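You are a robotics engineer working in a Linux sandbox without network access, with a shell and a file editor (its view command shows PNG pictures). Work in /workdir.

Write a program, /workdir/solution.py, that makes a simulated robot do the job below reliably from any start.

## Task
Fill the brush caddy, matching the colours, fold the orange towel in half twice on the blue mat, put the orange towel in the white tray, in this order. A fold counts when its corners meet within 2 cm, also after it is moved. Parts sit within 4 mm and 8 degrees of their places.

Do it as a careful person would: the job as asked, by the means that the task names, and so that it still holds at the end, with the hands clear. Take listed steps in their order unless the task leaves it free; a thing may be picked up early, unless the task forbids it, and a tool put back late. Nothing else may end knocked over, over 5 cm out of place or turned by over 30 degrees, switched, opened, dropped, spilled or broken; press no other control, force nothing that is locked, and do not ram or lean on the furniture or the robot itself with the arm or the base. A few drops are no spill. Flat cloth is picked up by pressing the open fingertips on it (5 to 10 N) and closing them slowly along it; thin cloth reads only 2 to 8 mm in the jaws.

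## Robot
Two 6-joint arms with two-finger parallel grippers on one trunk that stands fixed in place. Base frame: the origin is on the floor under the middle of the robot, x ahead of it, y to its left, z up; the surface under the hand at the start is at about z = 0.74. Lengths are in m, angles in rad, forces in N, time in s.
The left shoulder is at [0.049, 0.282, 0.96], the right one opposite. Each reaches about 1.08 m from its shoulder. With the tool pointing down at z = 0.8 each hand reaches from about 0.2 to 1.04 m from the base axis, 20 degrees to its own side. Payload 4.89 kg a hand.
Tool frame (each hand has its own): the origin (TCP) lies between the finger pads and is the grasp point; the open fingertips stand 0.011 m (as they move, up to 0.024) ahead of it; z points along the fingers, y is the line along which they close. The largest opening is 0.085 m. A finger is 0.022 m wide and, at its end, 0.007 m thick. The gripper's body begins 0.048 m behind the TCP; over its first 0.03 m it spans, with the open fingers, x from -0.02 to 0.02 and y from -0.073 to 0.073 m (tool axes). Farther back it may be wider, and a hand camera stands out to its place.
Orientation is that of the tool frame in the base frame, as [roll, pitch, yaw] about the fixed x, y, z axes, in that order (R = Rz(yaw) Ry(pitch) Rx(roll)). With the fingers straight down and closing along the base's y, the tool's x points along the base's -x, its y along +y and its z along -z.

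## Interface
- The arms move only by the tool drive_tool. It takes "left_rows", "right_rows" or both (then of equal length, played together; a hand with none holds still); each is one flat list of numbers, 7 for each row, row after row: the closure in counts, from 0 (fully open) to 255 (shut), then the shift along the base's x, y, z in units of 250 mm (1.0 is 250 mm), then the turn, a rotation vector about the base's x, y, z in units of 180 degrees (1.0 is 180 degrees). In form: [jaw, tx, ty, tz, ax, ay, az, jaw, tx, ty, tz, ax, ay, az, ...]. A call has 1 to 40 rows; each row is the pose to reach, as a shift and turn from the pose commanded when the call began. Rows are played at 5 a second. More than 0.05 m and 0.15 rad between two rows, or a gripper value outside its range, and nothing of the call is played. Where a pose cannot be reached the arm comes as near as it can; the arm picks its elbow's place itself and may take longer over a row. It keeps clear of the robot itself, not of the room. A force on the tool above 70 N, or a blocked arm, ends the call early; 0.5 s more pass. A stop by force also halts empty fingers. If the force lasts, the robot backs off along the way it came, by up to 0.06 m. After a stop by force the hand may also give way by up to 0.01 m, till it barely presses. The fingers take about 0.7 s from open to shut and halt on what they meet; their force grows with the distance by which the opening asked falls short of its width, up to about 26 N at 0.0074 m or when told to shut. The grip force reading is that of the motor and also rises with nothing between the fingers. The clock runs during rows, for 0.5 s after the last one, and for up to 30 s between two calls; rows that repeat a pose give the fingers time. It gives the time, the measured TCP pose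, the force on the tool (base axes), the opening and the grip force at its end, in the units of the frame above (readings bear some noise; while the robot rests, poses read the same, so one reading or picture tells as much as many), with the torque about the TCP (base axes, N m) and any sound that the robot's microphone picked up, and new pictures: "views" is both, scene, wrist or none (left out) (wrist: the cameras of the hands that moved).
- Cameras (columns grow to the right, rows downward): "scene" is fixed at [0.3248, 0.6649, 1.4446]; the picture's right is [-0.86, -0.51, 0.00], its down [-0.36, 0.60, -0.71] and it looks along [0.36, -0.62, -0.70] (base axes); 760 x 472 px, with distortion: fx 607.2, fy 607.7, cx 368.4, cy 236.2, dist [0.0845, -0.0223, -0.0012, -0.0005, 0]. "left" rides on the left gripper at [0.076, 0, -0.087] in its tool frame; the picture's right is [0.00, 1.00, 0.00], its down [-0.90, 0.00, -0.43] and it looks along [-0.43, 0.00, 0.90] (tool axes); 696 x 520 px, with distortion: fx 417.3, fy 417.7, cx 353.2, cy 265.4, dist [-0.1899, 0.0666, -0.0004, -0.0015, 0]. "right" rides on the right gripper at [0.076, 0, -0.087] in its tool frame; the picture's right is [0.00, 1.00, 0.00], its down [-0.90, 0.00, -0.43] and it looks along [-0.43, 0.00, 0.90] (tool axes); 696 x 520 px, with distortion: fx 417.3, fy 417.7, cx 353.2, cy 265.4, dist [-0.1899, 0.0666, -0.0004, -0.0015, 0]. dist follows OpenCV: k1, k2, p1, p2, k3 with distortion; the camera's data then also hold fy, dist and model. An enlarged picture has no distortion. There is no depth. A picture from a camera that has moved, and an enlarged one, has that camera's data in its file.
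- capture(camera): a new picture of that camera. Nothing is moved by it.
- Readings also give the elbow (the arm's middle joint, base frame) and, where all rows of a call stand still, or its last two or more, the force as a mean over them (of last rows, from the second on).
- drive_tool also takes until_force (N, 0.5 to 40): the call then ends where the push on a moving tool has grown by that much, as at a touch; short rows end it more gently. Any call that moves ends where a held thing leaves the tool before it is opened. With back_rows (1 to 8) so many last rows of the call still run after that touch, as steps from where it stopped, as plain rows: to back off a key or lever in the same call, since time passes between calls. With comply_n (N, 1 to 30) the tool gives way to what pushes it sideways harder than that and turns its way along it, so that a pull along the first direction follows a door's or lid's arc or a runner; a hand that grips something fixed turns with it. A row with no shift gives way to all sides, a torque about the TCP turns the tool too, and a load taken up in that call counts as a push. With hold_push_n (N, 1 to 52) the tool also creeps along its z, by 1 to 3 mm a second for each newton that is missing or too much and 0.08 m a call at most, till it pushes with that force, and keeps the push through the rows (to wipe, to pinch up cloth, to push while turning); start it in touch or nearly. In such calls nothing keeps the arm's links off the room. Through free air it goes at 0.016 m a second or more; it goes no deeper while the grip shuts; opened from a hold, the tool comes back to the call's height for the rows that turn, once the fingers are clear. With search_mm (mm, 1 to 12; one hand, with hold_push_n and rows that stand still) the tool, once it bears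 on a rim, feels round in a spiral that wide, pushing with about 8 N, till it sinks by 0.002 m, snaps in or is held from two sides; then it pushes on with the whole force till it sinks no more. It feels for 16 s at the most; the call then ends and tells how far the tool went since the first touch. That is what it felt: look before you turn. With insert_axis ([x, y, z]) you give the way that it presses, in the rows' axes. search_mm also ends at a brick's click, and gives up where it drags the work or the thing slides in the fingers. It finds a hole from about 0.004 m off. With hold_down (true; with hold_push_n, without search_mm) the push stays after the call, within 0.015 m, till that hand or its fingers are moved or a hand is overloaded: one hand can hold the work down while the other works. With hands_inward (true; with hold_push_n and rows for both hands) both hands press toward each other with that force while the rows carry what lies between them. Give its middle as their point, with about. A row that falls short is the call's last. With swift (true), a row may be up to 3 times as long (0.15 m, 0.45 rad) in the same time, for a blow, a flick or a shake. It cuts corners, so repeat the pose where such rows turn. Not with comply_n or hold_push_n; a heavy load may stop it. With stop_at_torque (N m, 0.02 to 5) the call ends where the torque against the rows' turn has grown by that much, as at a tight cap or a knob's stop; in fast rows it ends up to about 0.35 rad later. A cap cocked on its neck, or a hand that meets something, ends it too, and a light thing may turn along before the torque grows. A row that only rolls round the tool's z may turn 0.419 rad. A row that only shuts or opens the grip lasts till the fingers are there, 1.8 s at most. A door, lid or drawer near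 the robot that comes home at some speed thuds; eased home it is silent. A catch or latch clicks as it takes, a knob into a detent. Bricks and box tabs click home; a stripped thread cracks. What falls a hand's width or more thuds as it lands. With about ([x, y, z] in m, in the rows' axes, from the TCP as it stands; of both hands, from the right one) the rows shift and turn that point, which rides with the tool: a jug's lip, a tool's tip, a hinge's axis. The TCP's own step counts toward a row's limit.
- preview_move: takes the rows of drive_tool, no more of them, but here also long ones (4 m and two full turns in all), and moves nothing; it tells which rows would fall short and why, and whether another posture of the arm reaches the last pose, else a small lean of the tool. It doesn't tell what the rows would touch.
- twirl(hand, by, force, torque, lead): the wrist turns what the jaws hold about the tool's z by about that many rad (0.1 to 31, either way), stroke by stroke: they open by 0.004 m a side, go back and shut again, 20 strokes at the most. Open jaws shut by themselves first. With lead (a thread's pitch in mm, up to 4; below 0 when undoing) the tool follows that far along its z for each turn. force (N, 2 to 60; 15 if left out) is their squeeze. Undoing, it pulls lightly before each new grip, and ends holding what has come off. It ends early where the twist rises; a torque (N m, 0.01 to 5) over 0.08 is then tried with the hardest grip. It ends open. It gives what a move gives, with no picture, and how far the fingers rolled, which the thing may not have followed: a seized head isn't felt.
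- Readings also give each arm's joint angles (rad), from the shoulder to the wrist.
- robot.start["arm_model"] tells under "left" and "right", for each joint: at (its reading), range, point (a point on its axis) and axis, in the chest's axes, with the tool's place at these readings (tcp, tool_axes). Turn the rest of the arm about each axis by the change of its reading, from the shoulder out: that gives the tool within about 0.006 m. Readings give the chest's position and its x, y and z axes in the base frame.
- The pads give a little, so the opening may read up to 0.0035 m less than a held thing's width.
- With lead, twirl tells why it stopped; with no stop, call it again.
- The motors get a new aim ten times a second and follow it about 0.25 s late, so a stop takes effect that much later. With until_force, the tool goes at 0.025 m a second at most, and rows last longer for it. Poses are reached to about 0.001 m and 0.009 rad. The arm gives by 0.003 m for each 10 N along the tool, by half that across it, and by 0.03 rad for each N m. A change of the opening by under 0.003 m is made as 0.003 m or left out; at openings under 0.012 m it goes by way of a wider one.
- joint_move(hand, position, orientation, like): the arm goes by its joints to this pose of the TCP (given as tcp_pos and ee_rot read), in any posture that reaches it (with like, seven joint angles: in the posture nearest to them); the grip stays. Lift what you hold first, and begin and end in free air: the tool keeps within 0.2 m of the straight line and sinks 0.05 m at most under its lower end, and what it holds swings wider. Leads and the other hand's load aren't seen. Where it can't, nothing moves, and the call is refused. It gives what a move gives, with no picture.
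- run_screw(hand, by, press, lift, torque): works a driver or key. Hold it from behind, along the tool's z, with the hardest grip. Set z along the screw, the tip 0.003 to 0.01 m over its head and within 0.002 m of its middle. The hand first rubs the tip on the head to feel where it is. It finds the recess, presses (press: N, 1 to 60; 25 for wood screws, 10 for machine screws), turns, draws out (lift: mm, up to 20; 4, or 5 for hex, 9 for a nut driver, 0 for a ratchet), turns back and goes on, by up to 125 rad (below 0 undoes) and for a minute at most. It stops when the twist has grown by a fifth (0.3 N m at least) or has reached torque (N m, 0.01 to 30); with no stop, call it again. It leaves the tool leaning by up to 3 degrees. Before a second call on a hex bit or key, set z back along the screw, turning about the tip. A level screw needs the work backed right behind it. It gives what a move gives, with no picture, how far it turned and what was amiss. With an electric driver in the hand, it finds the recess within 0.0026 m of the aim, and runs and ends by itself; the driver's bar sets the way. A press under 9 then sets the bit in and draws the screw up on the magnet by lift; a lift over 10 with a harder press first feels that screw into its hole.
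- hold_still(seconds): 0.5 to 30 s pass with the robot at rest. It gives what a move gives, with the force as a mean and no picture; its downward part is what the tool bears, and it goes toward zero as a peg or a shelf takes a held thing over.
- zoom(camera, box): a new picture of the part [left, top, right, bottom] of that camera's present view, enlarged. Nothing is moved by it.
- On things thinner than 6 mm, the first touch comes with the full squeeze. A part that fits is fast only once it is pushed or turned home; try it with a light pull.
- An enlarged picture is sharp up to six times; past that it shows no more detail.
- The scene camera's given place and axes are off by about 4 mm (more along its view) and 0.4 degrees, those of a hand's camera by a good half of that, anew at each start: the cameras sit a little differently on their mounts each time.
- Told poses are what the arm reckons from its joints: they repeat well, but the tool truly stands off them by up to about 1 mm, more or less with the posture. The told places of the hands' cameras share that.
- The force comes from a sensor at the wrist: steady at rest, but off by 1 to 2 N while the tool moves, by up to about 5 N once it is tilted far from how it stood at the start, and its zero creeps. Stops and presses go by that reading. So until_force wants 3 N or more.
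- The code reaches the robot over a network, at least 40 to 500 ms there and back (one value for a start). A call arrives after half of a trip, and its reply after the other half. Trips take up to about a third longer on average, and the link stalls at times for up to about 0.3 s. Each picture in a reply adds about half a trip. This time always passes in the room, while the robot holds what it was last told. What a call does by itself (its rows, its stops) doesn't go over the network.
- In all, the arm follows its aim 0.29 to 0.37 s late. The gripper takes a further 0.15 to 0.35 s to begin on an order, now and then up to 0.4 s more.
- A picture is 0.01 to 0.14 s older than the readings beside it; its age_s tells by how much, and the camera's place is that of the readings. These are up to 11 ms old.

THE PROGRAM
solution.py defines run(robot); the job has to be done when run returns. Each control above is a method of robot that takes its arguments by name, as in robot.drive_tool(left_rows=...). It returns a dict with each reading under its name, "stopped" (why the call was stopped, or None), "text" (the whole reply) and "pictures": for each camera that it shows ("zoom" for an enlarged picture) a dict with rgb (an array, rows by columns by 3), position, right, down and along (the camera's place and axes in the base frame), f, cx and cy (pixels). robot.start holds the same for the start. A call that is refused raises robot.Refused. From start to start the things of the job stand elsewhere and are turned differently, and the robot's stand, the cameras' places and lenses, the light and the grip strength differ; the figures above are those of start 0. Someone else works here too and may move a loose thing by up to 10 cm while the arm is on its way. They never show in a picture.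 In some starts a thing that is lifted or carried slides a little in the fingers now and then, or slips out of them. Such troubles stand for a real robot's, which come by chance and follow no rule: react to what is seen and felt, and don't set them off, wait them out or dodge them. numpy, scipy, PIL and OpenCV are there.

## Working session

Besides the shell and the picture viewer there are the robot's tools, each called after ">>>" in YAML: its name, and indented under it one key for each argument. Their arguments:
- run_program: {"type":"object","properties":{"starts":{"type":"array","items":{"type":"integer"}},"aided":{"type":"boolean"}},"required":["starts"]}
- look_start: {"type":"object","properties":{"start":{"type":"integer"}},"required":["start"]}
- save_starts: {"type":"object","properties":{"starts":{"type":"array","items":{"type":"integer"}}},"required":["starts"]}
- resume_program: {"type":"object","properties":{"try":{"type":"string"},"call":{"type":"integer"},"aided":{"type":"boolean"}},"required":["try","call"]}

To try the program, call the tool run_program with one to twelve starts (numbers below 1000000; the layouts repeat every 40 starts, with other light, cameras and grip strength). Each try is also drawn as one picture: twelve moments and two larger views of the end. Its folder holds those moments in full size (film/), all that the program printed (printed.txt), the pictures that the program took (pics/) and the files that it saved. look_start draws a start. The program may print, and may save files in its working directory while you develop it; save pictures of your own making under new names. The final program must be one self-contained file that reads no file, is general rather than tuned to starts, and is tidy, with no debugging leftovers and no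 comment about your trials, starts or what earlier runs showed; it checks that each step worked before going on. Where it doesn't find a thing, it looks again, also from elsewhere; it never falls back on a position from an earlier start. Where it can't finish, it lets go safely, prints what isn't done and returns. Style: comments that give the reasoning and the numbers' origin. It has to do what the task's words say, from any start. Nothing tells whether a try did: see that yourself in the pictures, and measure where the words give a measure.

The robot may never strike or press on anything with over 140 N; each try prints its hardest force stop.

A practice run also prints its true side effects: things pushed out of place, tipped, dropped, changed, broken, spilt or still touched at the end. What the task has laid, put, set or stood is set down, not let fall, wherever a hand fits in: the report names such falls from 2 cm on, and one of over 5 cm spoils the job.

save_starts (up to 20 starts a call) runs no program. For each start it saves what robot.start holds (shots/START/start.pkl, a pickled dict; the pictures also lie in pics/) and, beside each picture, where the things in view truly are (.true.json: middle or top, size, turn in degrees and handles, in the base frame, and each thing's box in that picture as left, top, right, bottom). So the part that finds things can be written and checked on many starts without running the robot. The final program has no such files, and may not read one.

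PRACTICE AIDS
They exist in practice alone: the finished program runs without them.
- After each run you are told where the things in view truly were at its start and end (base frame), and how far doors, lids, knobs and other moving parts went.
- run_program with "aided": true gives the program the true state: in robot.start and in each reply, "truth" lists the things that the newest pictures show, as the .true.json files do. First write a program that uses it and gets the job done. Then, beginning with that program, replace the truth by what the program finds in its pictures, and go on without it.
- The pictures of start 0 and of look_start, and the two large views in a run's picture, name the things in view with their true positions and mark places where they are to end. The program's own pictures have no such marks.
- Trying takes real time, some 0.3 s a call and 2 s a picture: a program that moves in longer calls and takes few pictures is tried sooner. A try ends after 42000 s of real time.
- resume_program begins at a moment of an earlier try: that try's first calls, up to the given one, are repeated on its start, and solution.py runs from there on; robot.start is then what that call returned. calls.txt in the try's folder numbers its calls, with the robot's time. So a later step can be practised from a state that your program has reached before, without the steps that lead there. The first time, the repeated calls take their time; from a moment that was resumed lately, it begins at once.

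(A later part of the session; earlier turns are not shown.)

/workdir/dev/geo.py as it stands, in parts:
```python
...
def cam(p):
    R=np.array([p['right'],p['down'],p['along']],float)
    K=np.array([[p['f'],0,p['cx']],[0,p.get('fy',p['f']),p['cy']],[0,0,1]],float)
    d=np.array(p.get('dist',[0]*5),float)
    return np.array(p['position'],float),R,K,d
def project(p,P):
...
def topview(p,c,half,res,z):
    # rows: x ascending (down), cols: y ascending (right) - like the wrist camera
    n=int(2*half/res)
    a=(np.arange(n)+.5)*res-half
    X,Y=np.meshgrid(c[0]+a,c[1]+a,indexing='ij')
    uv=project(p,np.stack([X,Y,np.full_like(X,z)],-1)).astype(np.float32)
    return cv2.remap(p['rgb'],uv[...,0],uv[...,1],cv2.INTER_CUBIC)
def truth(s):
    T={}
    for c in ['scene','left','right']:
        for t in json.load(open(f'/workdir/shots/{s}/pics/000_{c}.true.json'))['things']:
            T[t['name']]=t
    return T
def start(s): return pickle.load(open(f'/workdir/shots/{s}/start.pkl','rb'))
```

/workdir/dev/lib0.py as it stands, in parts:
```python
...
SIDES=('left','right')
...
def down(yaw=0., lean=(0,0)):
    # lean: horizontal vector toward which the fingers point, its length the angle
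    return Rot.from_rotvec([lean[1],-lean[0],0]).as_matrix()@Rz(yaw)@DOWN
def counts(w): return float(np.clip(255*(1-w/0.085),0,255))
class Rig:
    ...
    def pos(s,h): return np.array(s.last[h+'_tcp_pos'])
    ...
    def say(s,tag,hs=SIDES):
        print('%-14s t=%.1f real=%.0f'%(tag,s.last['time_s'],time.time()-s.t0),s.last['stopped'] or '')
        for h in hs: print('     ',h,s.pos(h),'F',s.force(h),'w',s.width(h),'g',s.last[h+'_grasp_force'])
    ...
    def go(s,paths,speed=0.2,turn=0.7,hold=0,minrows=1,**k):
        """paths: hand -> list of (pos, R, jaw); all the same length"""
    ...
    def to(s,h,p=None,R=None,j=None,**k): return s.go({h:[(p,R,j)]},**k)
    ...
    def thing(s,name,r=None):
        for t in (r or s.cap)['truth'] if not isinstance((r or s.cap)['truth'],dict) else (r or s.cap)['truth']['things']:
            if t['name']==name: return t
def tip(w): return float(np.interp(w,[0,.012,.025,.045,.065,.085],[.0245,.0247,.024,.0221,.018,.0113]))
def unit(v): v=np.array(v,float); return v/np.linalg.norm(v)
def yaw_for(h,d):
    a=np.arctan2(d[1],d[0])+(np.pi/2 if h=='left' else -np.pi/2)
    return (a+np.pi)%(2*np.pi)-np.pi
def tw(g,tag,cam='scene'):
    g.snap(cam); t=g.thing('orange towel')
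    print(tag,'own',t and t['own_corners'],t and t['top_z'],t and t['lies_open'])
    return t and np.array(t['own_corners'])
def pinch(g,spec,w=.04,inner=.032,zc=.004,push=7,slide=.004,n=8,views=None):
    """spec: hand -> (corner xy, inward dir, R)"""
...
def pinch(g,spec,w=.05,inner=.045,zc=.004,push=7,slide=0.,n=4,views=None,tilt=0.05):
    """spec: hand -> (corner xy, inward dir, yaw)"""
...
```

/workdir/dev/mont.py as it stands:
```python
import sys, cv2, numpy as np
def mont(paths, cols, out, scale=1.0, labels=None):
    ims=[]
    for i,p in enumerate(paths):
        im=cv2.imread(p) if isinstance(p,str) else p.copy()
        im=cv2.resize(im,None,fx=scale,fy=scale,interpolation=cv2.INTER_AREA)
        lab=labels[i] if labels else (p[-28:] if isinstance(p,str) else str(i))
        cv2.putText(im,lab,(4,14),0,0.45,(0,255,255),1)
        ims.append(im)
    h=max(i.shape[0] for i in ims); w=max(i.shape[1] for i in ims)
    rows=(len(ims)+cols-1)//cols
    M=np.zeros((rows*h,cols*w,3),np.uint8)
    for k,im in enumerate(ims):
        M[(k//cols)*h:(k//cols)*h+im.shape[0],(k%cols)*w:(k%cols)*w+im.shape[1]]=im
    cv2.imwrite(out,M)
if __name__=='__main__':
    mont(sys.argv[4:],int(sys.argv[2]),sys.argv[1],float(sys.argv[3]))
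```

View /workdir/view/a.png

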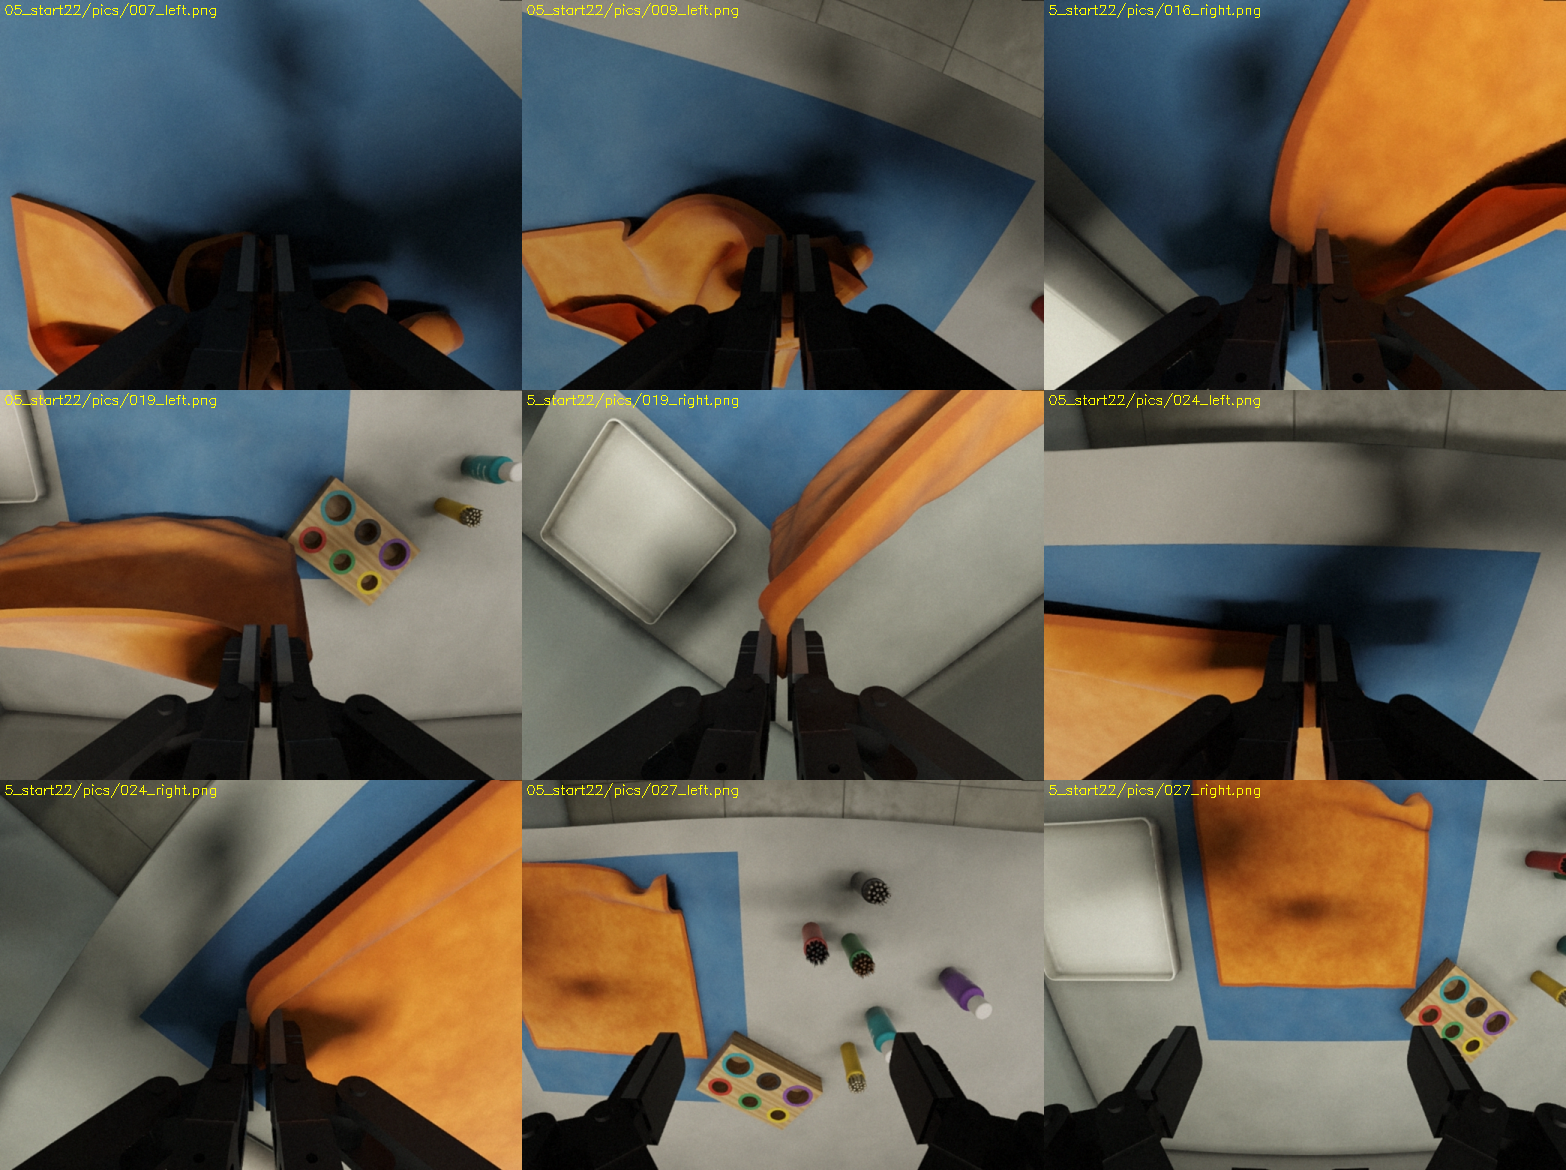

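```bash
cd /workdir && cat >> dev/lib0.py <<'E'
def tt(g,tag):
    t=g.thing('orange towel',g.last); print(tag,'own',t and t['own_corners'],t and t['top_z'],t and t['lies_open'])
    return np.array(t['own_corners'])
def release(g,spec,zc=.009,w=.05,stroke=.045):
    """spec: hand -> inward dir"""
    P={}
    for h,d in spec.items():
        d=np.array([*unit(d),0]); p=g.pos(h); 
        a=p-d*w/2; a[2]=.74+zc+tip(w); b=a-d*stroke
        P[h]=[(a,None,counts(w)),(b,None,None),(b+[0,0,.04],None,None)]
    g.go(P,speed=.06)
E
cat > dev/e3.py <<'E'
def run(robot):
    g=Rig(robot)
    oc=tw(g,'start'); mat=np.array(g.thing('blue mat')['top'])
    D={'left':[1,-1],'right':[1,1]}
    def take(oc): 
        C={'left':oc[1],'right':oc[2]}
        pinch(g,{h:(C[h],D[h],yaw_for(h,D[h])) for h in SIDES},n=3)
        g.go({h:[(g.pos(h)+[0,0,.02],None,None)] for h in SIDES}); g.say('up')
    take(oc); tt(g,'taken')
    y=mat[1]-.05; x=mat[0]; s=.132
    W=[(x-.10,.90),(x-.17,.776)]
    g.go({'left':[([a,y+s,z],down(np.pi/4),None) for a,z in W],'right':[([a,y-s,z],down(-np.pi/4),None) for a,z in W]},speed=.15); g.say('laid'); tt(g,'laid')
    release(g,D); tt(g,'released')
    g.go({h:[(g.pos(h)+[0,0,.08],None,None)] for h in SIDES},views='wrist')
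    oc=tw(g,'flat')
    take(oc); tt(g,'taken')
    xn=x-.17
    W=[(xn+.05,.95),(xn-.01,1.07)]
    g.go({'left':[([a,y+s,z],down(np.pi/4),None) for a,z in W],'right':[([a,y-s,z],down(-np.pi/4),None) for a,z in W]},speed=.15,hold=3); g.say('hung'); tt(g,'hung')
    W=[(xn,1.045),(xn+.18,.90)]
    g.go({'left':[([a,y+s,z],None,None) for a,z in W],'right':[([a,y-s,z],None,None) for a,z in W]},speed=.12,views='both'); g.say('half'); tt(g,'half')
    W=[(xn+.09,.86)]
    g.go({'left':[([a,y+s,z],None,None) for a,z in W],'right':[([a,y-s,z],None,None) for a,z in W]},speed=.12,views='both'); g.say('back'); oc=tt(g,'back')
    C={'left':oc[0],'right':oc[3]}
    g.go({h:[([*(C[h][:2]+unit(D[h])*.036),.74+.016+.0245],None,None)] for h in SIDES},speed=.1,views='both'); g.say('on'); tt(g,'on')
    release(g,D,zc=.015); tt(g,'released')
    g.go({'left':[([x-.15,y+.3,1.05],down(0),0)],'right':[([x-.1,y,1.0],down(0),0)]},views='both')
    tt(g,'end')
E
cat dev/lib0.py dev/e3.py > solution.py
```

```text
(no output)
```

>>> resume_program:
  try: "runs/005_start22"
  call: 23
  aided: true

```text
start 22: the program ran to its end; ended at 94 s after 21 calls; force stops 0; side effects: none; picture: runs/006_start22/film.png
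truly, at the start (base frame, m): brush caddy middle [0.839, 0.147, 0.758], turned 55.0 degrees; red dauber brush middle [0.586, 0.222, 0.784], turned -59.0 degrees; green dauber brush middle [0.6, 0.275, 0.784], turned -179.0 degrees; yellow dauber brush middle [0.777, 0.288, 0.784], turned -39.0 degrees; black dauber brush middle [0.52, 0.282, 0.784], turned 22.0 degrees; teal bottle middle [0.717, 0.325, 0.79], turned 38.0 degrees; purple bottle middle [0.652, 0.43, 0.79], turned -142.0 degrees; orange towel middle [0.659, -0.094, 0.759], its own corners [[0.612, 0.005, 0.743], [0.579, -0.113, 0.743], [0.637, -0.237, 0.743], [0.663, -0.001, 0.761]], 29% lying open; blue mat top [0.695, -0.08, 0.74], turned 90.0 degrees; tray top [0.655, -0.43, 0.744], turned -90.0 degrees; white tray middle [0.655, -0.43, 0.755], turned -90.0 degrees
truly, at the end (base frame, m): brush caddy middle [0.839, 0.147, 0.758], turned 55.0 degrees; red dauber brush middle [0.586, 0.222, 0.784], turned -59.0 degrees; green dauber brush middle [0.6, 0.275, 0.784], turned -179.0 degrees; yellow dauber brush middle [0.777, 0.288, 0.784], turned -39.0 degrees; black dauber brush middle [0.52, 0.282, 0.784], turned 22.0 degrees; teal bottle middle [0.717, 0.325, 0.79], turned 38.0 degrees; purple bottle middle [0.652, 0.43, 0.79], turned -142.0 degrees; orange towel middle [0.614, -0.122, 0.747], its own corners [[0.538, 0.034, 0.743], [0.538, 0.036, 0.749], [0.543, -0.273, 0.748], [0.55, -0.282, 0.745]], 51% lying open; blue mat top [0.695, -0.08, 0.74], turned 90.0 degrees; tray top [0.655, -0.43, 0.744], turned -90.0 degrees; white tray middle [0.655, -0.43, 0.755], turned -90.0 degrees
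058, 0.747], [0.496, 0.019, 0.743], [0.524, -0.263, 0.755], [0.78, -0.256, 0.743]] 0.766 0.92
released own [[0.775, 0.058, 0.747], [0.463, 0.024, 0.744], [0.493, -0.285, 0.743], [0.78, -0.256, 0.743]] 0.764 0.97
flat own [[0.775, 0.058, 0.747], [0.463, 0.024, 0.744], [0.493, -0.285, 0.743], [0.78, -0.256, 0.743]] 0.764 0.97
low            t=72.0 real=90 
      left [0.4768 0.0101 0.7655] F [-0.3  0.2  0.1] w 0.0496 g 0.1
      right [ 0.5062 -0.2714  0.7652] F [0.4 0.4 0. ] w 0.05 g 0.0
press          t=73.4 real=95 
      left [0.4771 0.0098 0.7626] F [-1.5 -0.1  7.8] w 0.0503 g 0.9
      right [ 0.5066 -0.271   0.7625] F [-1.4  0.   5.6] w 0.0508 g 1.0
pinch          t=76.7 real=113 
      left [0.4782 0.0079 0.7671] F [ 1.  -8.2  7.7] w 0.0065 g 12.3
      right [ 0.5073 -0.2689  0.7667] F [0.9 8.  7.7] w 0.0053 g 13.5
up             t=77.7 real=120 
      left [0.4762 0.0092 0.7839] F [-0.4 -7.   0.8] w 0.006 g 11.6
      right [ 0.5065 -0.2696  0.7827] F [-0.8  6.8 -0.2] w 0.0053 g 12.9
taken own [[0.759, 0.058, 0.748], [0.476, 0.009, 0.763], [0.505, -0.269, 0.762], [0.783, -0.255, 0.743]] 0.777 0.97
hung           t=81.5 real=140 
      left [0.516  0.0031 1.0698] F [-1.4 -1.2 -0.4] w 0.0044 g 21.1
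      right [ 0.515  -0.2636  1.0707] F [ 0.1  1.7 -0.7] w 0.0041 g 20.8
hung own [[0.549, 0.031, 0.773], [0.515, 0.004, 1.049], [0.513, -0.263, 1.05], [0.554, -0.279, 0.776]] 1.063 0.19
half           t=84.7 real=157 
      left [0.705  0.0023 0.8994] F [-1.7 -2.7 -0.4] w 0.0044 g 20.4
      right [ 0.705  -0.2618  0.9001] F [-0.6  1.7  0.4] w 0.0041 g 20.8
half own [[0.538, 0.034, 0.743], [0.704, 0.003, 0.878], [0.703, -0.262, 0.879], [0.549, -0.283, 0.746]] 0.892 0.59
back           t=86.6 real=168 
      left [0.6146 0.0015 0.861 ] F [-0.6 -1.2 -0.1] w 0.0044 g 20.5
      right [ 0.6152 -0.2626  0.8605] F [-0.4  1.5  0.6] w 0.0041 g 20.8
back own [[0.539, 0.034, 0.743], [0.613, 0.002, 0.84], [0.613, -0.262, 0.84], [0.549, -0.283, 0.746]] 0.854 0.52
on             t=88.5 real=180 
      left [0.564  0.0084 0.7802] F [-0.6 -1.4  0.9] w 0.0044 g 21.1
      right [ 0.5747 -0.257   0.7804] F [0.  1.8 0.1] w 0.0041 g 20.8
on own [[0.538, 0.034, 0.743], [0.563, 0.009, 0.759], [0.573, -0.257, 0.759], [0.549, -0.283, 0.746]] 0.773 0.51
released own [[0.538, 0.034, 0.743], [0.538, 0.036, 0.749], [0.543, -0.273, 0.748], [0.55, -0.282, 0.745]] 0.76 0.51
end own [[0.538, 0.034, 0.743], [0.538, 0.036, 0.749], [0.543, -0.273, 0.748], [0.55, -0.282, 0.745]] 0.76 0.51
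```

```bash
cd /workdir; head -c 1800 runs/006_start22/printed.txt; tail -4 runs/006_start22/calls.txt; R=runs/006_start22/pics; ls $R/*.png | tr '\n' ' ' | sed "s#$R/##g"; python3 dev/mont.py view/a.png 4 0.62 $(ls $R/*left.png $R/*right.png | sort | tail -10) $(ls $R/*scene.png | tail -4 | head -1) $(ls $R/*scene.png | tail -1)
```

```text
start own [[0.795, 0.063, 0.747], [0.511, 0.039, 0.743], [0.484, -0.257, 0.743], [0.792, -0.251, 0.743]] 0.773 0.95
low            t=51.4 real=8 
      left [0.5251 0.0256 0.7659] F [-1.1  0.   3.4] w 0.0503 g 0.3
      right [ 0.4971 -0.2434  0.7642] F [-0.8  0.2  0.6] w 0.05 g 0.2
press          t=52.8 real=14 
      left [0.5252 0.0255 0.7654] F [-0.8  0.3  5.9] w 0.0508 g 0.9
      right [ 0.4974 -0.2431  0.7627] F [-1.5 -0.5  6.7] w 0.0508 g 1.4
pinch          t=60.5 real=56 
      left [0.5251 0.0241 0.768 ] F [-1.4 -3.2  7.2] w 0.008 g 4.8
      right [ 0.4987 -0.2421  0.7669] F [0.3 3.5 7.1] w 0.0048 g 13.0
up             t=61.5 real=61 
      left [0.5246 0.0249 0.7844] F [-1.1 -2.3 -0.1] w 0.0077 g 3.4
      right [ 0.4975 -0.2431  0.7837] F [-0.2  2.1 -0.1] w 0.0048 g 12.7
taken own [[0.784, 0.056, 0.748], [0.499, 0.038, 0.743], [0.498, -0.244, 0.762], [0.777, -0.256, 0.743]] 0.774 0.96
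laid           t=64.5 real=76 
      left [0.525  0.0021 0.7765] F [-1.4 -1.1  0.8] w 0.0071 g 2.8
      right [ 0.5245 -0.2623  0.7762] F [-0.4  1.3  0.4] w 0.0044 g 12.7
laid own [[0.774, 0.058, 0.747], [0.496, 0.019, 0.743], [0.524, -0.263, 0.755], [0.78, -0.256, 0.743]] 0.766 0.92
released own [[0.775, 0.058, 0.747], [0.463, 0.024, 0.744], [0.493, -0.285, 0.743], [0.78, -0.256, 0.743]] 0.764 0.97
flat own [[0.775, 0.058, 0.747], [0.463, 0.024, 0.744], [0.493, -0.285, 0.743], [0.78, -0.256, 0.743]] 0.764 0.97
low            t=72.0 real=90 
      left [0.4768 0.0101 0.7655] F [-0.3  0.2  0.1] w 0.0496 g 0.1
      right [ 0.5062 -0.2714  0.7652] F [0.4 0.4 0. ] w 0.05 g 0.0
press          t=73.4 real=95 
      left [0.4771 0.0098 0.7626] F [-1.5 -0.1  7.8] w 0.0503 g 0.9
      right [ 0.5066 -0.271   0.7625] F [-1.4  0.   5.6] w 0.0508 g 1.0
pinch          t=76.7 real=113 
  41 86.6 s drive_tool
42 88.5 s drive_tool
43 91.7 s drive_tool
44 94.0 s drive_tool
030_left.png 030_right.png 030_scene.png 031_scene.png 042_left.png 042_right.png 043_scene.png 051_left.png 051_right.png 051_scene.png 052_left.png 052_right.png 052_scene.png 053_left.png 053_right.png 053_scene.png 055_left.png 055_right.png 055_scene.png 
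```

View /workdir/view/a.png

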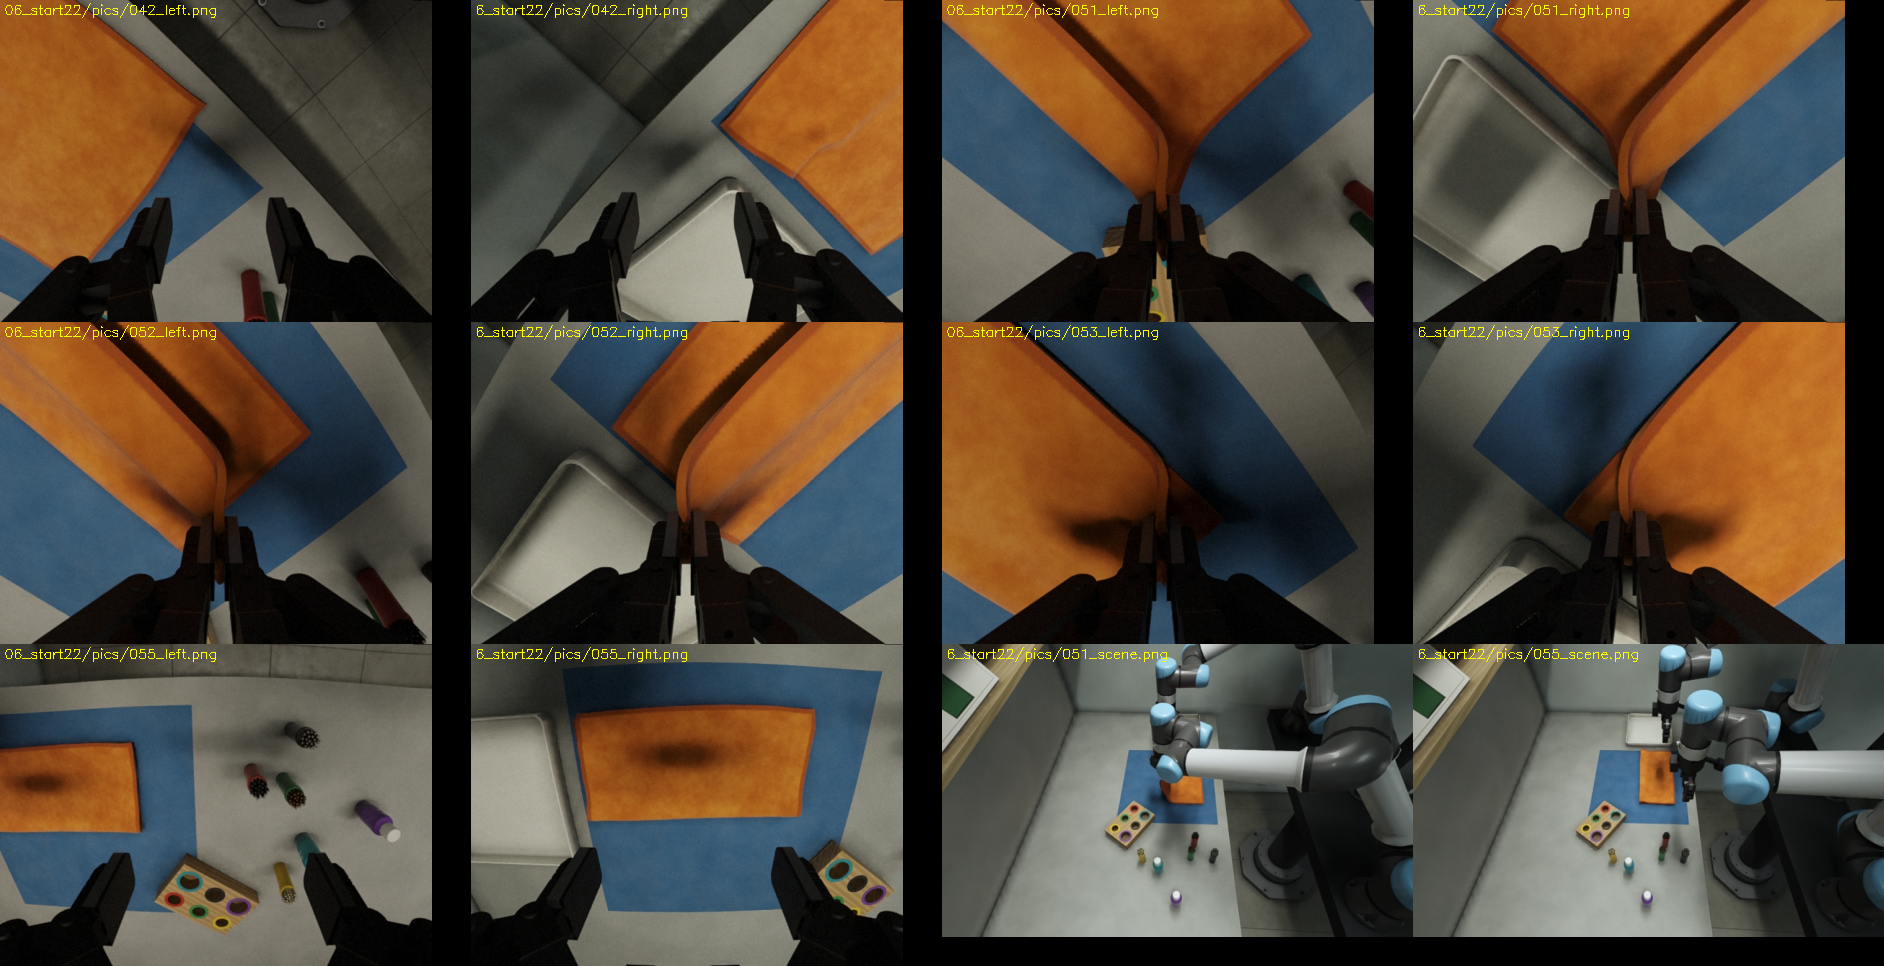

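```bash
cd /workdir && cat > dev/e4.py <<'E'
def run(robot):
    g=Rig(robot)
    oc=tw(g,'start'); mat=np.array(g.thing('blue mat')['top'])
    h='right'
    c=(oc[0]+oc[1])[:2]/2+[.06,0]; e=(oc[2]+oc[3])[:2]/2+[.06,0]; d=unit(e-c)
    yaw=yaw_for('left',d)
    g.go({'right':[([*c,.9],down(yaw),counts(.05))],'left':[([.55,.33,1.0],down(-.8),0)]})
    pinch(g,{h:(c,d,yaw)},n=3,zc=.008,tilt=.1,push=9,views='wrist'); tt(g,'pinched')
    g.to(h,g.pos(h)+[*(d*.01),.04],views='wrist'); g.say('up',[h]); tt(g,'up')
    def at(s,z,t): 
        R=down(yaw,-d*t); return (np.array([*(c+d*s),.74+z])-R[:,2]*.0245,R,None)
    L=np.linalg.norm(e-c)
    g.go({h:[at(.08,.10,0),at(.15,.125,.2)]},speed=.12,views='both'); tt(g,'top')
    g.go({h:[at(.22,.09,.5),at(L-.04,.035,.7)]},speed=.12,views='both'); tt(g,'down'); g.say('down',[h])
    g.to(h,None,None,counts(.03),hold=2,views='wrist'); tt(g,'open')
    g.go({h:[(at(L+.02,.04,.7)[0],None,None),(at(L+.02,.1,.7)[0],None,None)]},speed=.08,views='wrist'); tt(g,'out')
    g.to(h,[c[0],e[1]+.08,.93],down(0),0,views='both'); tt(g,'end')
E
cat dev/lib0.py dev/e4.py > solution.py
```

```text
(no output)
```

>>> resume_program:
  try: "runs/006_start22"
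  call: 44
  aided: true

```text
start 22: the program ran to its end; ended at 118 s after 12 calls; force stops 0; side effects: none; picture: runs/007_start22/film.png
truly, at the start (base frame, m): brush caddy middle [0.839, 0.147, 0.758], turned 55.0 degrees; red dauber brush middle [0.586, 0.222, 0.784], turned -59.0 degrees; green dauber brush middle [0.6, 0.275, 0.784], turned -179.0 degrees; yellow dauber brush middle [0.777, 0.288, 0.784], turned -39.0 degrees; black dauber brush middle [0.52, 0.282, 0.784], turned 22.0 degrees; teal bottle middle [0.717, 0.325, 0.79], turned 38.0 degrees; purple bottle middle [0.652, 0.43, 0.79], turned -142.0 degrees; orange towel middle [0.659, -0.094, 0.759], its own corners [[0.612, 0.005, 0.743], [0.579, -0.113, 0.743], [0.637, -0.237, 0.743], [0.663, -0.001, 0.761]], 29% lying open; blue mat top [0.695, -0.08, 0.74], turned 90.0 degrees; tray top [0.655, -0.43, 0.744], turned -90.0 degrees; white tray middle [0.655, -0.43, 0.755], turned -90.0 degrees
truly, at the end (base frame, m): brush caddy middle [0.839, 0.147, 0.758], turned 55.0 degrees; red dauber brush middle [0.586, 0.222, 0.784], turned -59.0 degrees; green dauber brush middle [0.6, 0.275, 0.784], turned -179.0 degrees; yellow dauber brush middle [0.777, 0.288, 0.784], turned -39.0 degrees; black dauber brush middle [0.52, 0.282, 0.784], turned 22.0 degrees; teal bottle middle [0.717, 0.325, 0.79], turned 38.0 degrees; purple bottle middle [0.652, 0.43, 0.79], turned -142.0 degrees; orange towel middle [0.614, -0.197, 0.752], its own corners [[0.546, -0.274, 0.766], [0.546, -0.291, 0.745], [0.536, -0.253, 0.747], [0.545, -0.263, 0.743]], 28% lying open; blue mat top [0.695, -0.08, 0.74], turned 90.0 degrees; tray top [0.655, -0.43, 0.744], turned -90.0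 degrees; white tray middle [0.655, -0.43, 0.755], turned -90.0 degrees
start own [[0.538, 0.034, 0.743], [0.538, 0.036, 0.749], [0.543, -0.273, 0.748], [0.55, -0.282, 0.745]] 0.76 0.51
low            t=101.0 real=9 
      right [0.5987 0.0181 0.7677] F [-0.7 -0.1  0.9] w 0.0503 g 0.2
press          t=102.4 real=13 
      right [0.599  0.0175 0.7636] F [-1.5  1.4  6.8] w 0.0508 g 1.2
pinch          t=105.8 real=27 
      right [0.5999 0.0176 0.7684] F [-0.6 -2.2  8.9] w 0.01 g 19.2
pinched own [[0.55, 0.041, 0.747], [0.546, 0.042, 0.753], [0.538, -0.254, 0.748], [0.545, -0.263, 0.745]] 0.77 0.49
up             t=107.0 real=31 
      right [0.5991 0.0075 0.8043] F [-0.4 -0.2  0.3] w 0.0083 g 16.2
up own [[0.547, 0.027, 0.781], [0.544, 0.029, 0.787], [0.538, -0.254, 0.748], [0.545, -0.263, 0.745]] 0.805 0.46
top own [[0.548, -0.097, 0.87], [0.546, -0.096, 0.876], [0.538, -0.254, 0.748], [0.545, -0.263, 0.745]] 0.895 0.29
down own [[0.548, -0.227, 0.786], [0.548, -0.231, 0.794], [0.538, -0.254, 0.748], [0.545, -0.263, 0.745]] 0.807 0.25
down           t=111.9 real=51 
      right [ 0.6058 -0.2533  0.7945] F [ 0.8  0.2 -0.3] w 0.008 g 14.6
open own [[0.547, -0.267, 0.78], [0.548, -0.283, 0.784], [0.538, -0.254, 0.747], [0.545, -0.263, 0.744]] 0.798 0.27
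out own [[0.547, -0.273, 0.768], [0.547, -0.288, 0.77], [0.536, -0.253, 0.748], [0.545, -0.263, 0.744]] 0.782 0.27
end own [[0.546, -0.274, 0.766], [0.546, -0.291, 0.745], [0.536, -0.253, 0.747], [0.545, -0.263, 0.743]] 0.781 0.28
```

```bash
cd /workdir; R=$(ls -d runs/* | tail -1)/pics; python3 dev/mont.py view/a.png 4 0.62 $(ls $R/*right.png | sort | tail -7)  $(ls $R/*scene.png | tail -2 | head -1)
```

```text
(no output)
```

View /workdir/view/a.png

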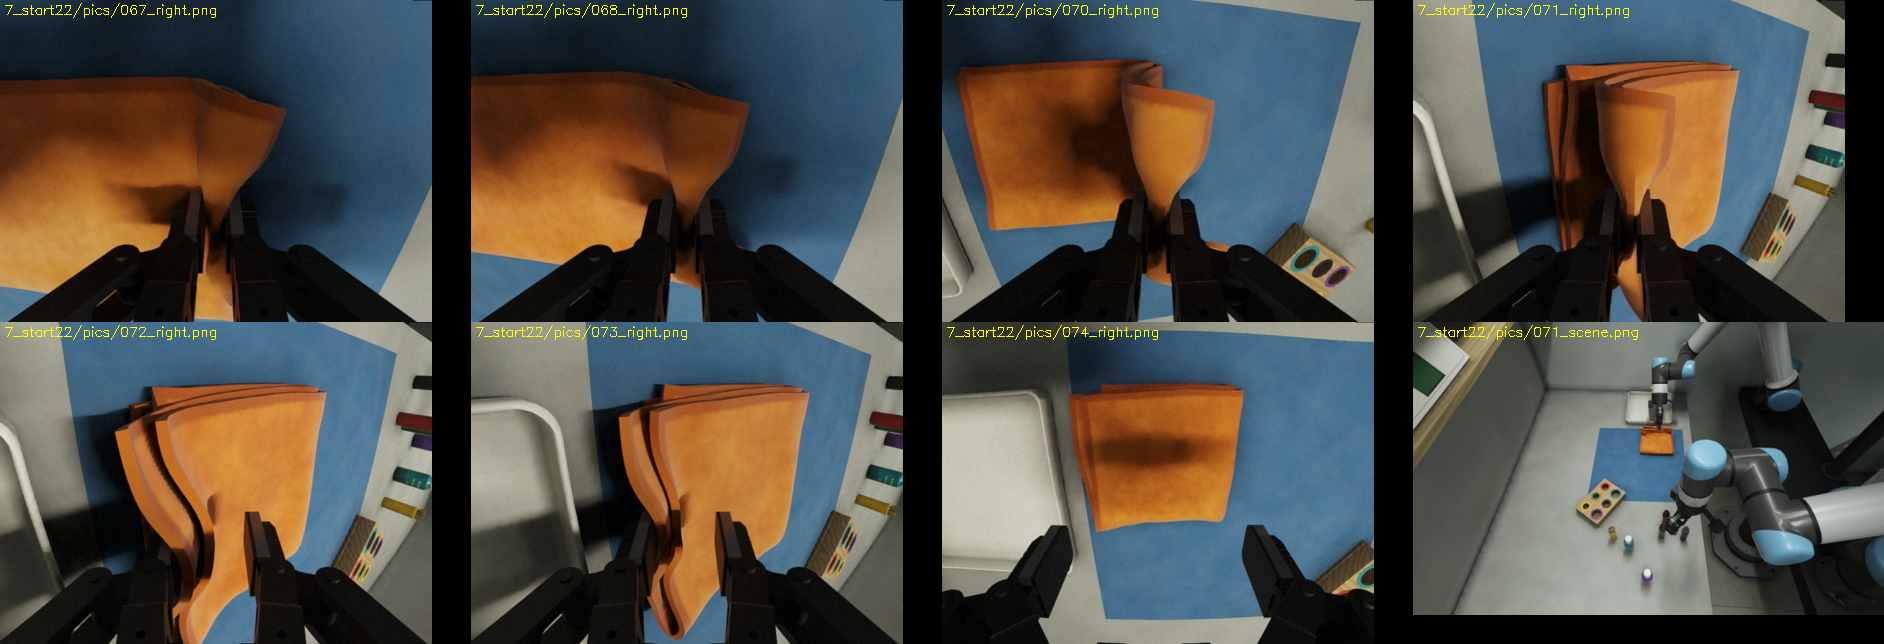

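```bash
cd /workdir && tail -2 runs/007_start22/calls.txt; cat > dev/e5.py <<'E'
def run(robot):
    g=Rig(robot)
    oc=tw(g,'start'); mat=np.array(g.thing('blue mat')['top']); tray=np.array(g.thing('white tray')['centre'])
    ce=np.array(g.thing('orange towel')['centre'])
    h='right'; w=.07
    c=np.array([oc[:,0].mean()+.06,ce[1]-.012])
    g.go({h:[([*c,.83],down(0),counts(w)),([*c,.74+.022+tip(w)],None,None)]}); g.say('low',[h])
    g.to(h,[*c,.74+.008+tip(w)],speed=.015,until_force=6); g.say('touch',[h])
    g.to(h,minrows=3,hold_push_n=10); g.say('press',[h])
    g.to(h,None,None,255,minrows=4,hold=1,hold_push_n=10,views='wrist'); g.say('pinch',[h]); tt(g,'pinch')
    z=g.pos(h)[2]
    g.to(h,[*c,z+.09],speed=.08,views='both'); g.say('up',[h]); tt(g,'up')
    q=tray[:2]+c-ce[:2]
    g.to(h,[*q,z+.09],speed=.12,views='both'); tt(g,'over')
    g.to(h,[*q,z+.006],speed=.06,views='both'); tt(g,'down'); g.say('down',[h])
    g.to(h,[*q,.744+.02+tip(.085)],None,0,minrows=6,hold=2,views='wrist'); tt(g,'open'); g.say('open',[h])
    g.to(h,[q[0]-.02,q[1],.93],down(0),0,views='both'); tt(g,'end')
E
cat dev/lib0.py dev/e5.py > solution.py
```

```text
55 115.5 s drive_tool
56 117.5 s drive_tool
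```

>>> resume_program:
  try: "runs/007_start22"
  call: 56
  aided: true

```text
start 22: the program ran to its end; ended at 140 s after 10 calls; force stops 0; side effects: none; picture: runs/008_start22/film.png
truly, at the start (base frame, m): brush caddy middle [0.839, 0.147, 0.758], turned 55.0 degrees; red dauber brush middle [0.586, 0.222, 0.784], turned -59.0 degrees; green dauber brush middle [0.6, 0.275, 0.784], turned -179.0 degrees; yellow dauber brush middle [0.777, 0.288, 0.784], turned -39.0 degrees; black dauber brush middle [0.52, 0.282, 0.784], turned 22.0 degrees; teal bottle middle [0.717, 0.325, 0.79], turned 38.0 degrees; purple bottle middle [0.652, 0.43, 0.79], turned -142.0 degrees; orange towel middle [0.659, -0.094, 0.759], its own corners [[0.612, 0.005, 0.743], [0.579, -0.113, 0.743], [0.637, -0.237, 0.743], [0.663, -0.001, 0.761]], 29% lying open; blue mat top [0.695, -0.08, 0.74], turned 90.0 degrees; tray top [0.655, -0.43, 0.744], turned -90.0 degrees; white tray middle [0.655, -0.43, 0.755], turned -90.0 degrees
truly, at the end (base frame, m): brush caddy middle [0.839, 0.147, 0.758], turned 55.0 degrees; red dauber brush middle [0.586, 0.222, 0.784], turned -59.0 degrees; green dauber brush middle [0.6, 0.275, 0.784], turned -179.0 degrees; yellow dauber brush middle [0.777, 0.288, 0.784], turned -39.0 degrees; black dauber brush middle [0.52, 0.282, 0.784], turned 22.0 degrees; teal bottle middle [0.717, 0.325, 0.79], turned 38.0 degrees; purple bottle middle [0.652, 0.43, 0.79], turned -142.0 degrees; orange towel middle [0.655, -0.428, 0.768], its own corners [[0.587, -0.483, 0.762], [0.593, -0.505, 0.75], [0.577, -0.464, 0.75], [0.587, -0.435, 0.747]], 20% lying open; blue mat top [0.695, -0.08, 0.74], turned 90.0 degrees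; tray top [0.655, -0.43, 0.744], turned -90.0 degrees; white tray middle [0.655, -0.43, 0.755], turned -90.0 degrees
start own [[0.546, -0.274, 0.766], [0.546, -0.291, 0.745], [0.536, -0.253, 0.747], [0.545, -0.263, 0.743]] 0.781 0.28
low            t=119.6 real=3 
      right [ 0.6033 -0.2095  0.7776] F [0.4 0.4 0.3] w 0.0704 g 0.3
touch          t=121.4 real=10 stopped in row 5 (right hand): the force on the tool changed by as much as was asked; the commanded pose now lies on the row's line, as far along as the tool got
      right [ 0.6038 -0.2094  0.7707] F [-0.9  0.   4.1] w 0.0704 g 0.4
press          t=123.0 real=17 
      right [ 0.6036 -0.2092  0.7691] F [-1.  -0.3  7. ] w 0.0712 g 1.4
pinch          t=127.6 real=49 
      right [ 0.6043 -0.208   0.7761] F [-0.4  2.4 10.1] w 0.018 g 19.6
pinch own [[0.563, -0.257, 0.773], [0.552, -0.277, 0.748], [0.539, -0.244, 0.748], [0.55, -0.253, 0.744]] 0.785 0.22
up             t=129.6 real=63 
      right [ 0.6017 -0.2103  0.862 ] F [-0.8  0.2 -1.2] w 0.0172 g 16.6
up own [[0.547, -0.248, 0.823], [0.548, -0.252, 0.785], [0.535, -0.23, 0.811], [0.549, -0.22, 0.779]] 0.869 0.13
over own [[0.586, -0.459, 0.827], [0.588, -0.465, 0.79], [0.574, -0.442, 0.815], [0.587, -0.428, 0.782]] 0.872 0.13
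down own [[0.588, -0.461, 0.771], [0.589, -0.481, 0.749], [0.577, -0.447, 0.758], [0.587, -0.436, 0.747]] 0.813 0.17
down           t=135.7 real=105 stopped in row 8 (right hand): the arm was blocked; the commanded pose is now the measured one
      right [ 0.6435 -0.4216  0.8055] F [-0.6 -1.2  0.5] w 0.0168 g 16.0
open own [[0.587, -0.483, 0.762], [0.593, -0.505, 0.75], [0.577, -0.464, 0.75], [0.587, -0.435, 0.747]] 0.806 0.2
open           t=138.6 real=118 stopped in row 7 (right hand): the arm was blocked; the commanded pose is now the measured one
      right [ 0.6461 -0.422   0.7823] F [ 0.3  0.2 -0.1] w 0.0848 g 0.0
end own [[0.587, -0.483, 0.762], [0.593, -0.505, 0.75], [0.577, -0.464, 0.75], [0.587, -0.435, 0.747]] 0.805 0.2
```

```bash
cd /workdir; R=$(ls -d runs/* | tail -1)/pics; python3 dev/mont.py view/a.png 4 0.55 $(ls $R/*right.png | sort | tail -6)  $(ls $R/*scene.png | tail -3 | head -1) $(ls $R/*scene.png | tail -1)
```

```text
(no output)
```

View /workdir/view/a.png

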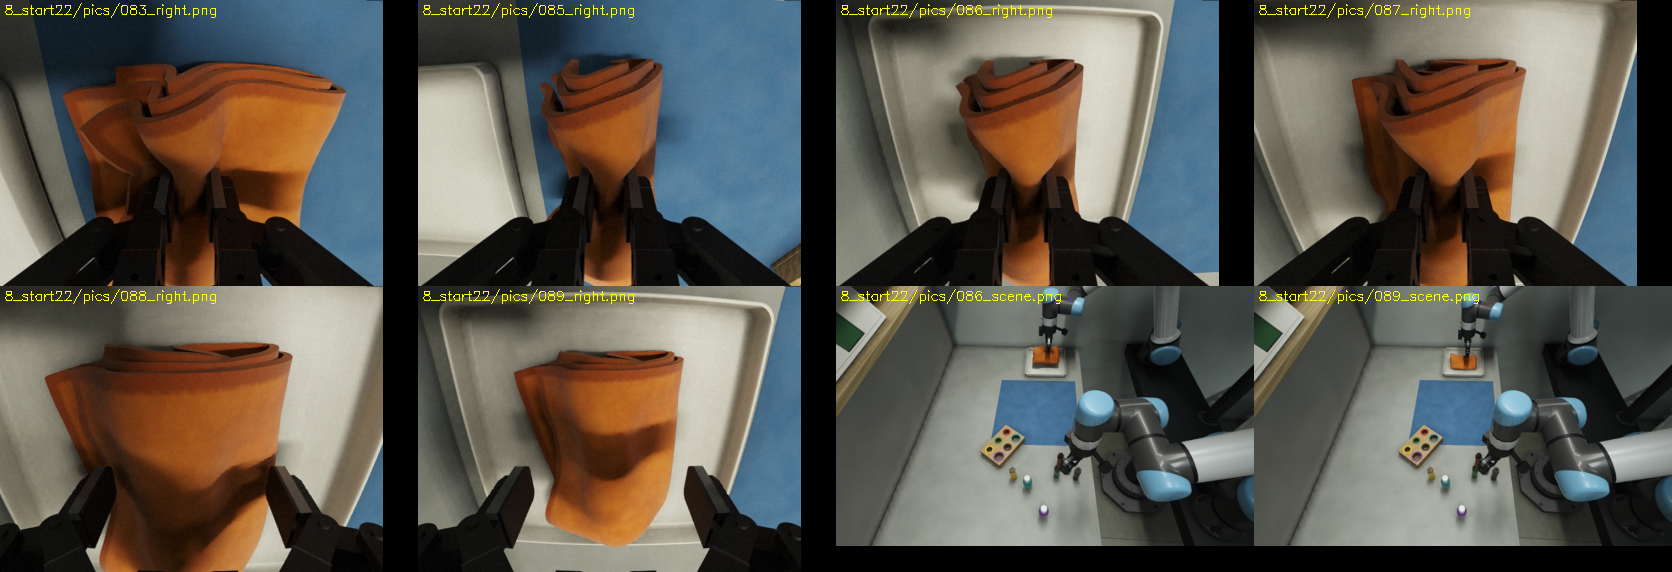

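```bash
cd /workdir && cat > dev/t2.py <<'E'
from geo import *
from mont import mont
ims=[];L=[]
for s in [22,0,11,25]:
    d=start(s);T=truth(s);m=T['blue mat']['top']
    c=[m[0]+.1,m[1]-.1]
    im=topview(d['pictures']['scene'],c,.75,.003,.74)[...,::-1].copy()
    for k in range(-7,8):
        u=int((k*.1+.1+.75)/.003); cv2.line(im,(u,0),(u,8),(0,255,0),1); cv2.putText(im,str(k),(u-6,34),0,.4,(0,255,0),1)
        v=int((k*.1-.1+.75)/.003); cv2.line(im,(0,v),(8,v),(0,255,0),1); cv2.putText(im,str(k),(10,v+4),0,.4,(0,255,0),1)
    ims.append(im);L.append(str(s))
    print(s,d['pictures']['scene']['position'],m)
ims.append(cv2.resize(cv2.imread('/workdir/runs/008_start22/pics/087_scene.png')[0:250,300:550],None,fx=2,fy=2));L.append('blocked')
ims.append(cv2.resize(cv2.imread('/workdir/shots/25/pics/000_scene.png')[0:400,200:600],None,fx=1.25,fy=1.25));L.append('25')
mont(ims,3,'/workdir/view/a.png',1,L)
E
cd dev; python3 t2.py; ls ../runs/008_start22/film
```

```text
22 [0.6566 0.6373 1.66  ] [0.695, -0.08, 0.74]
0 [0.3248 0.6649 1.4446] [0.695, -0.08, 0.74]
11 [0.7872 0.8374 2.1835] [0.595, -0.38, 0.74]
25 [-0.0998  1.6431  2.3014] [0.595, -0.08, 0.74]
00_92s.png
01_97s.png
02_102s.png
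03_109s.png
04_115s.png
05_117s.png
06_128s.png
07_130s.png
08_133s.png
09_136s.png
10_140s.png
11_140s.png
```

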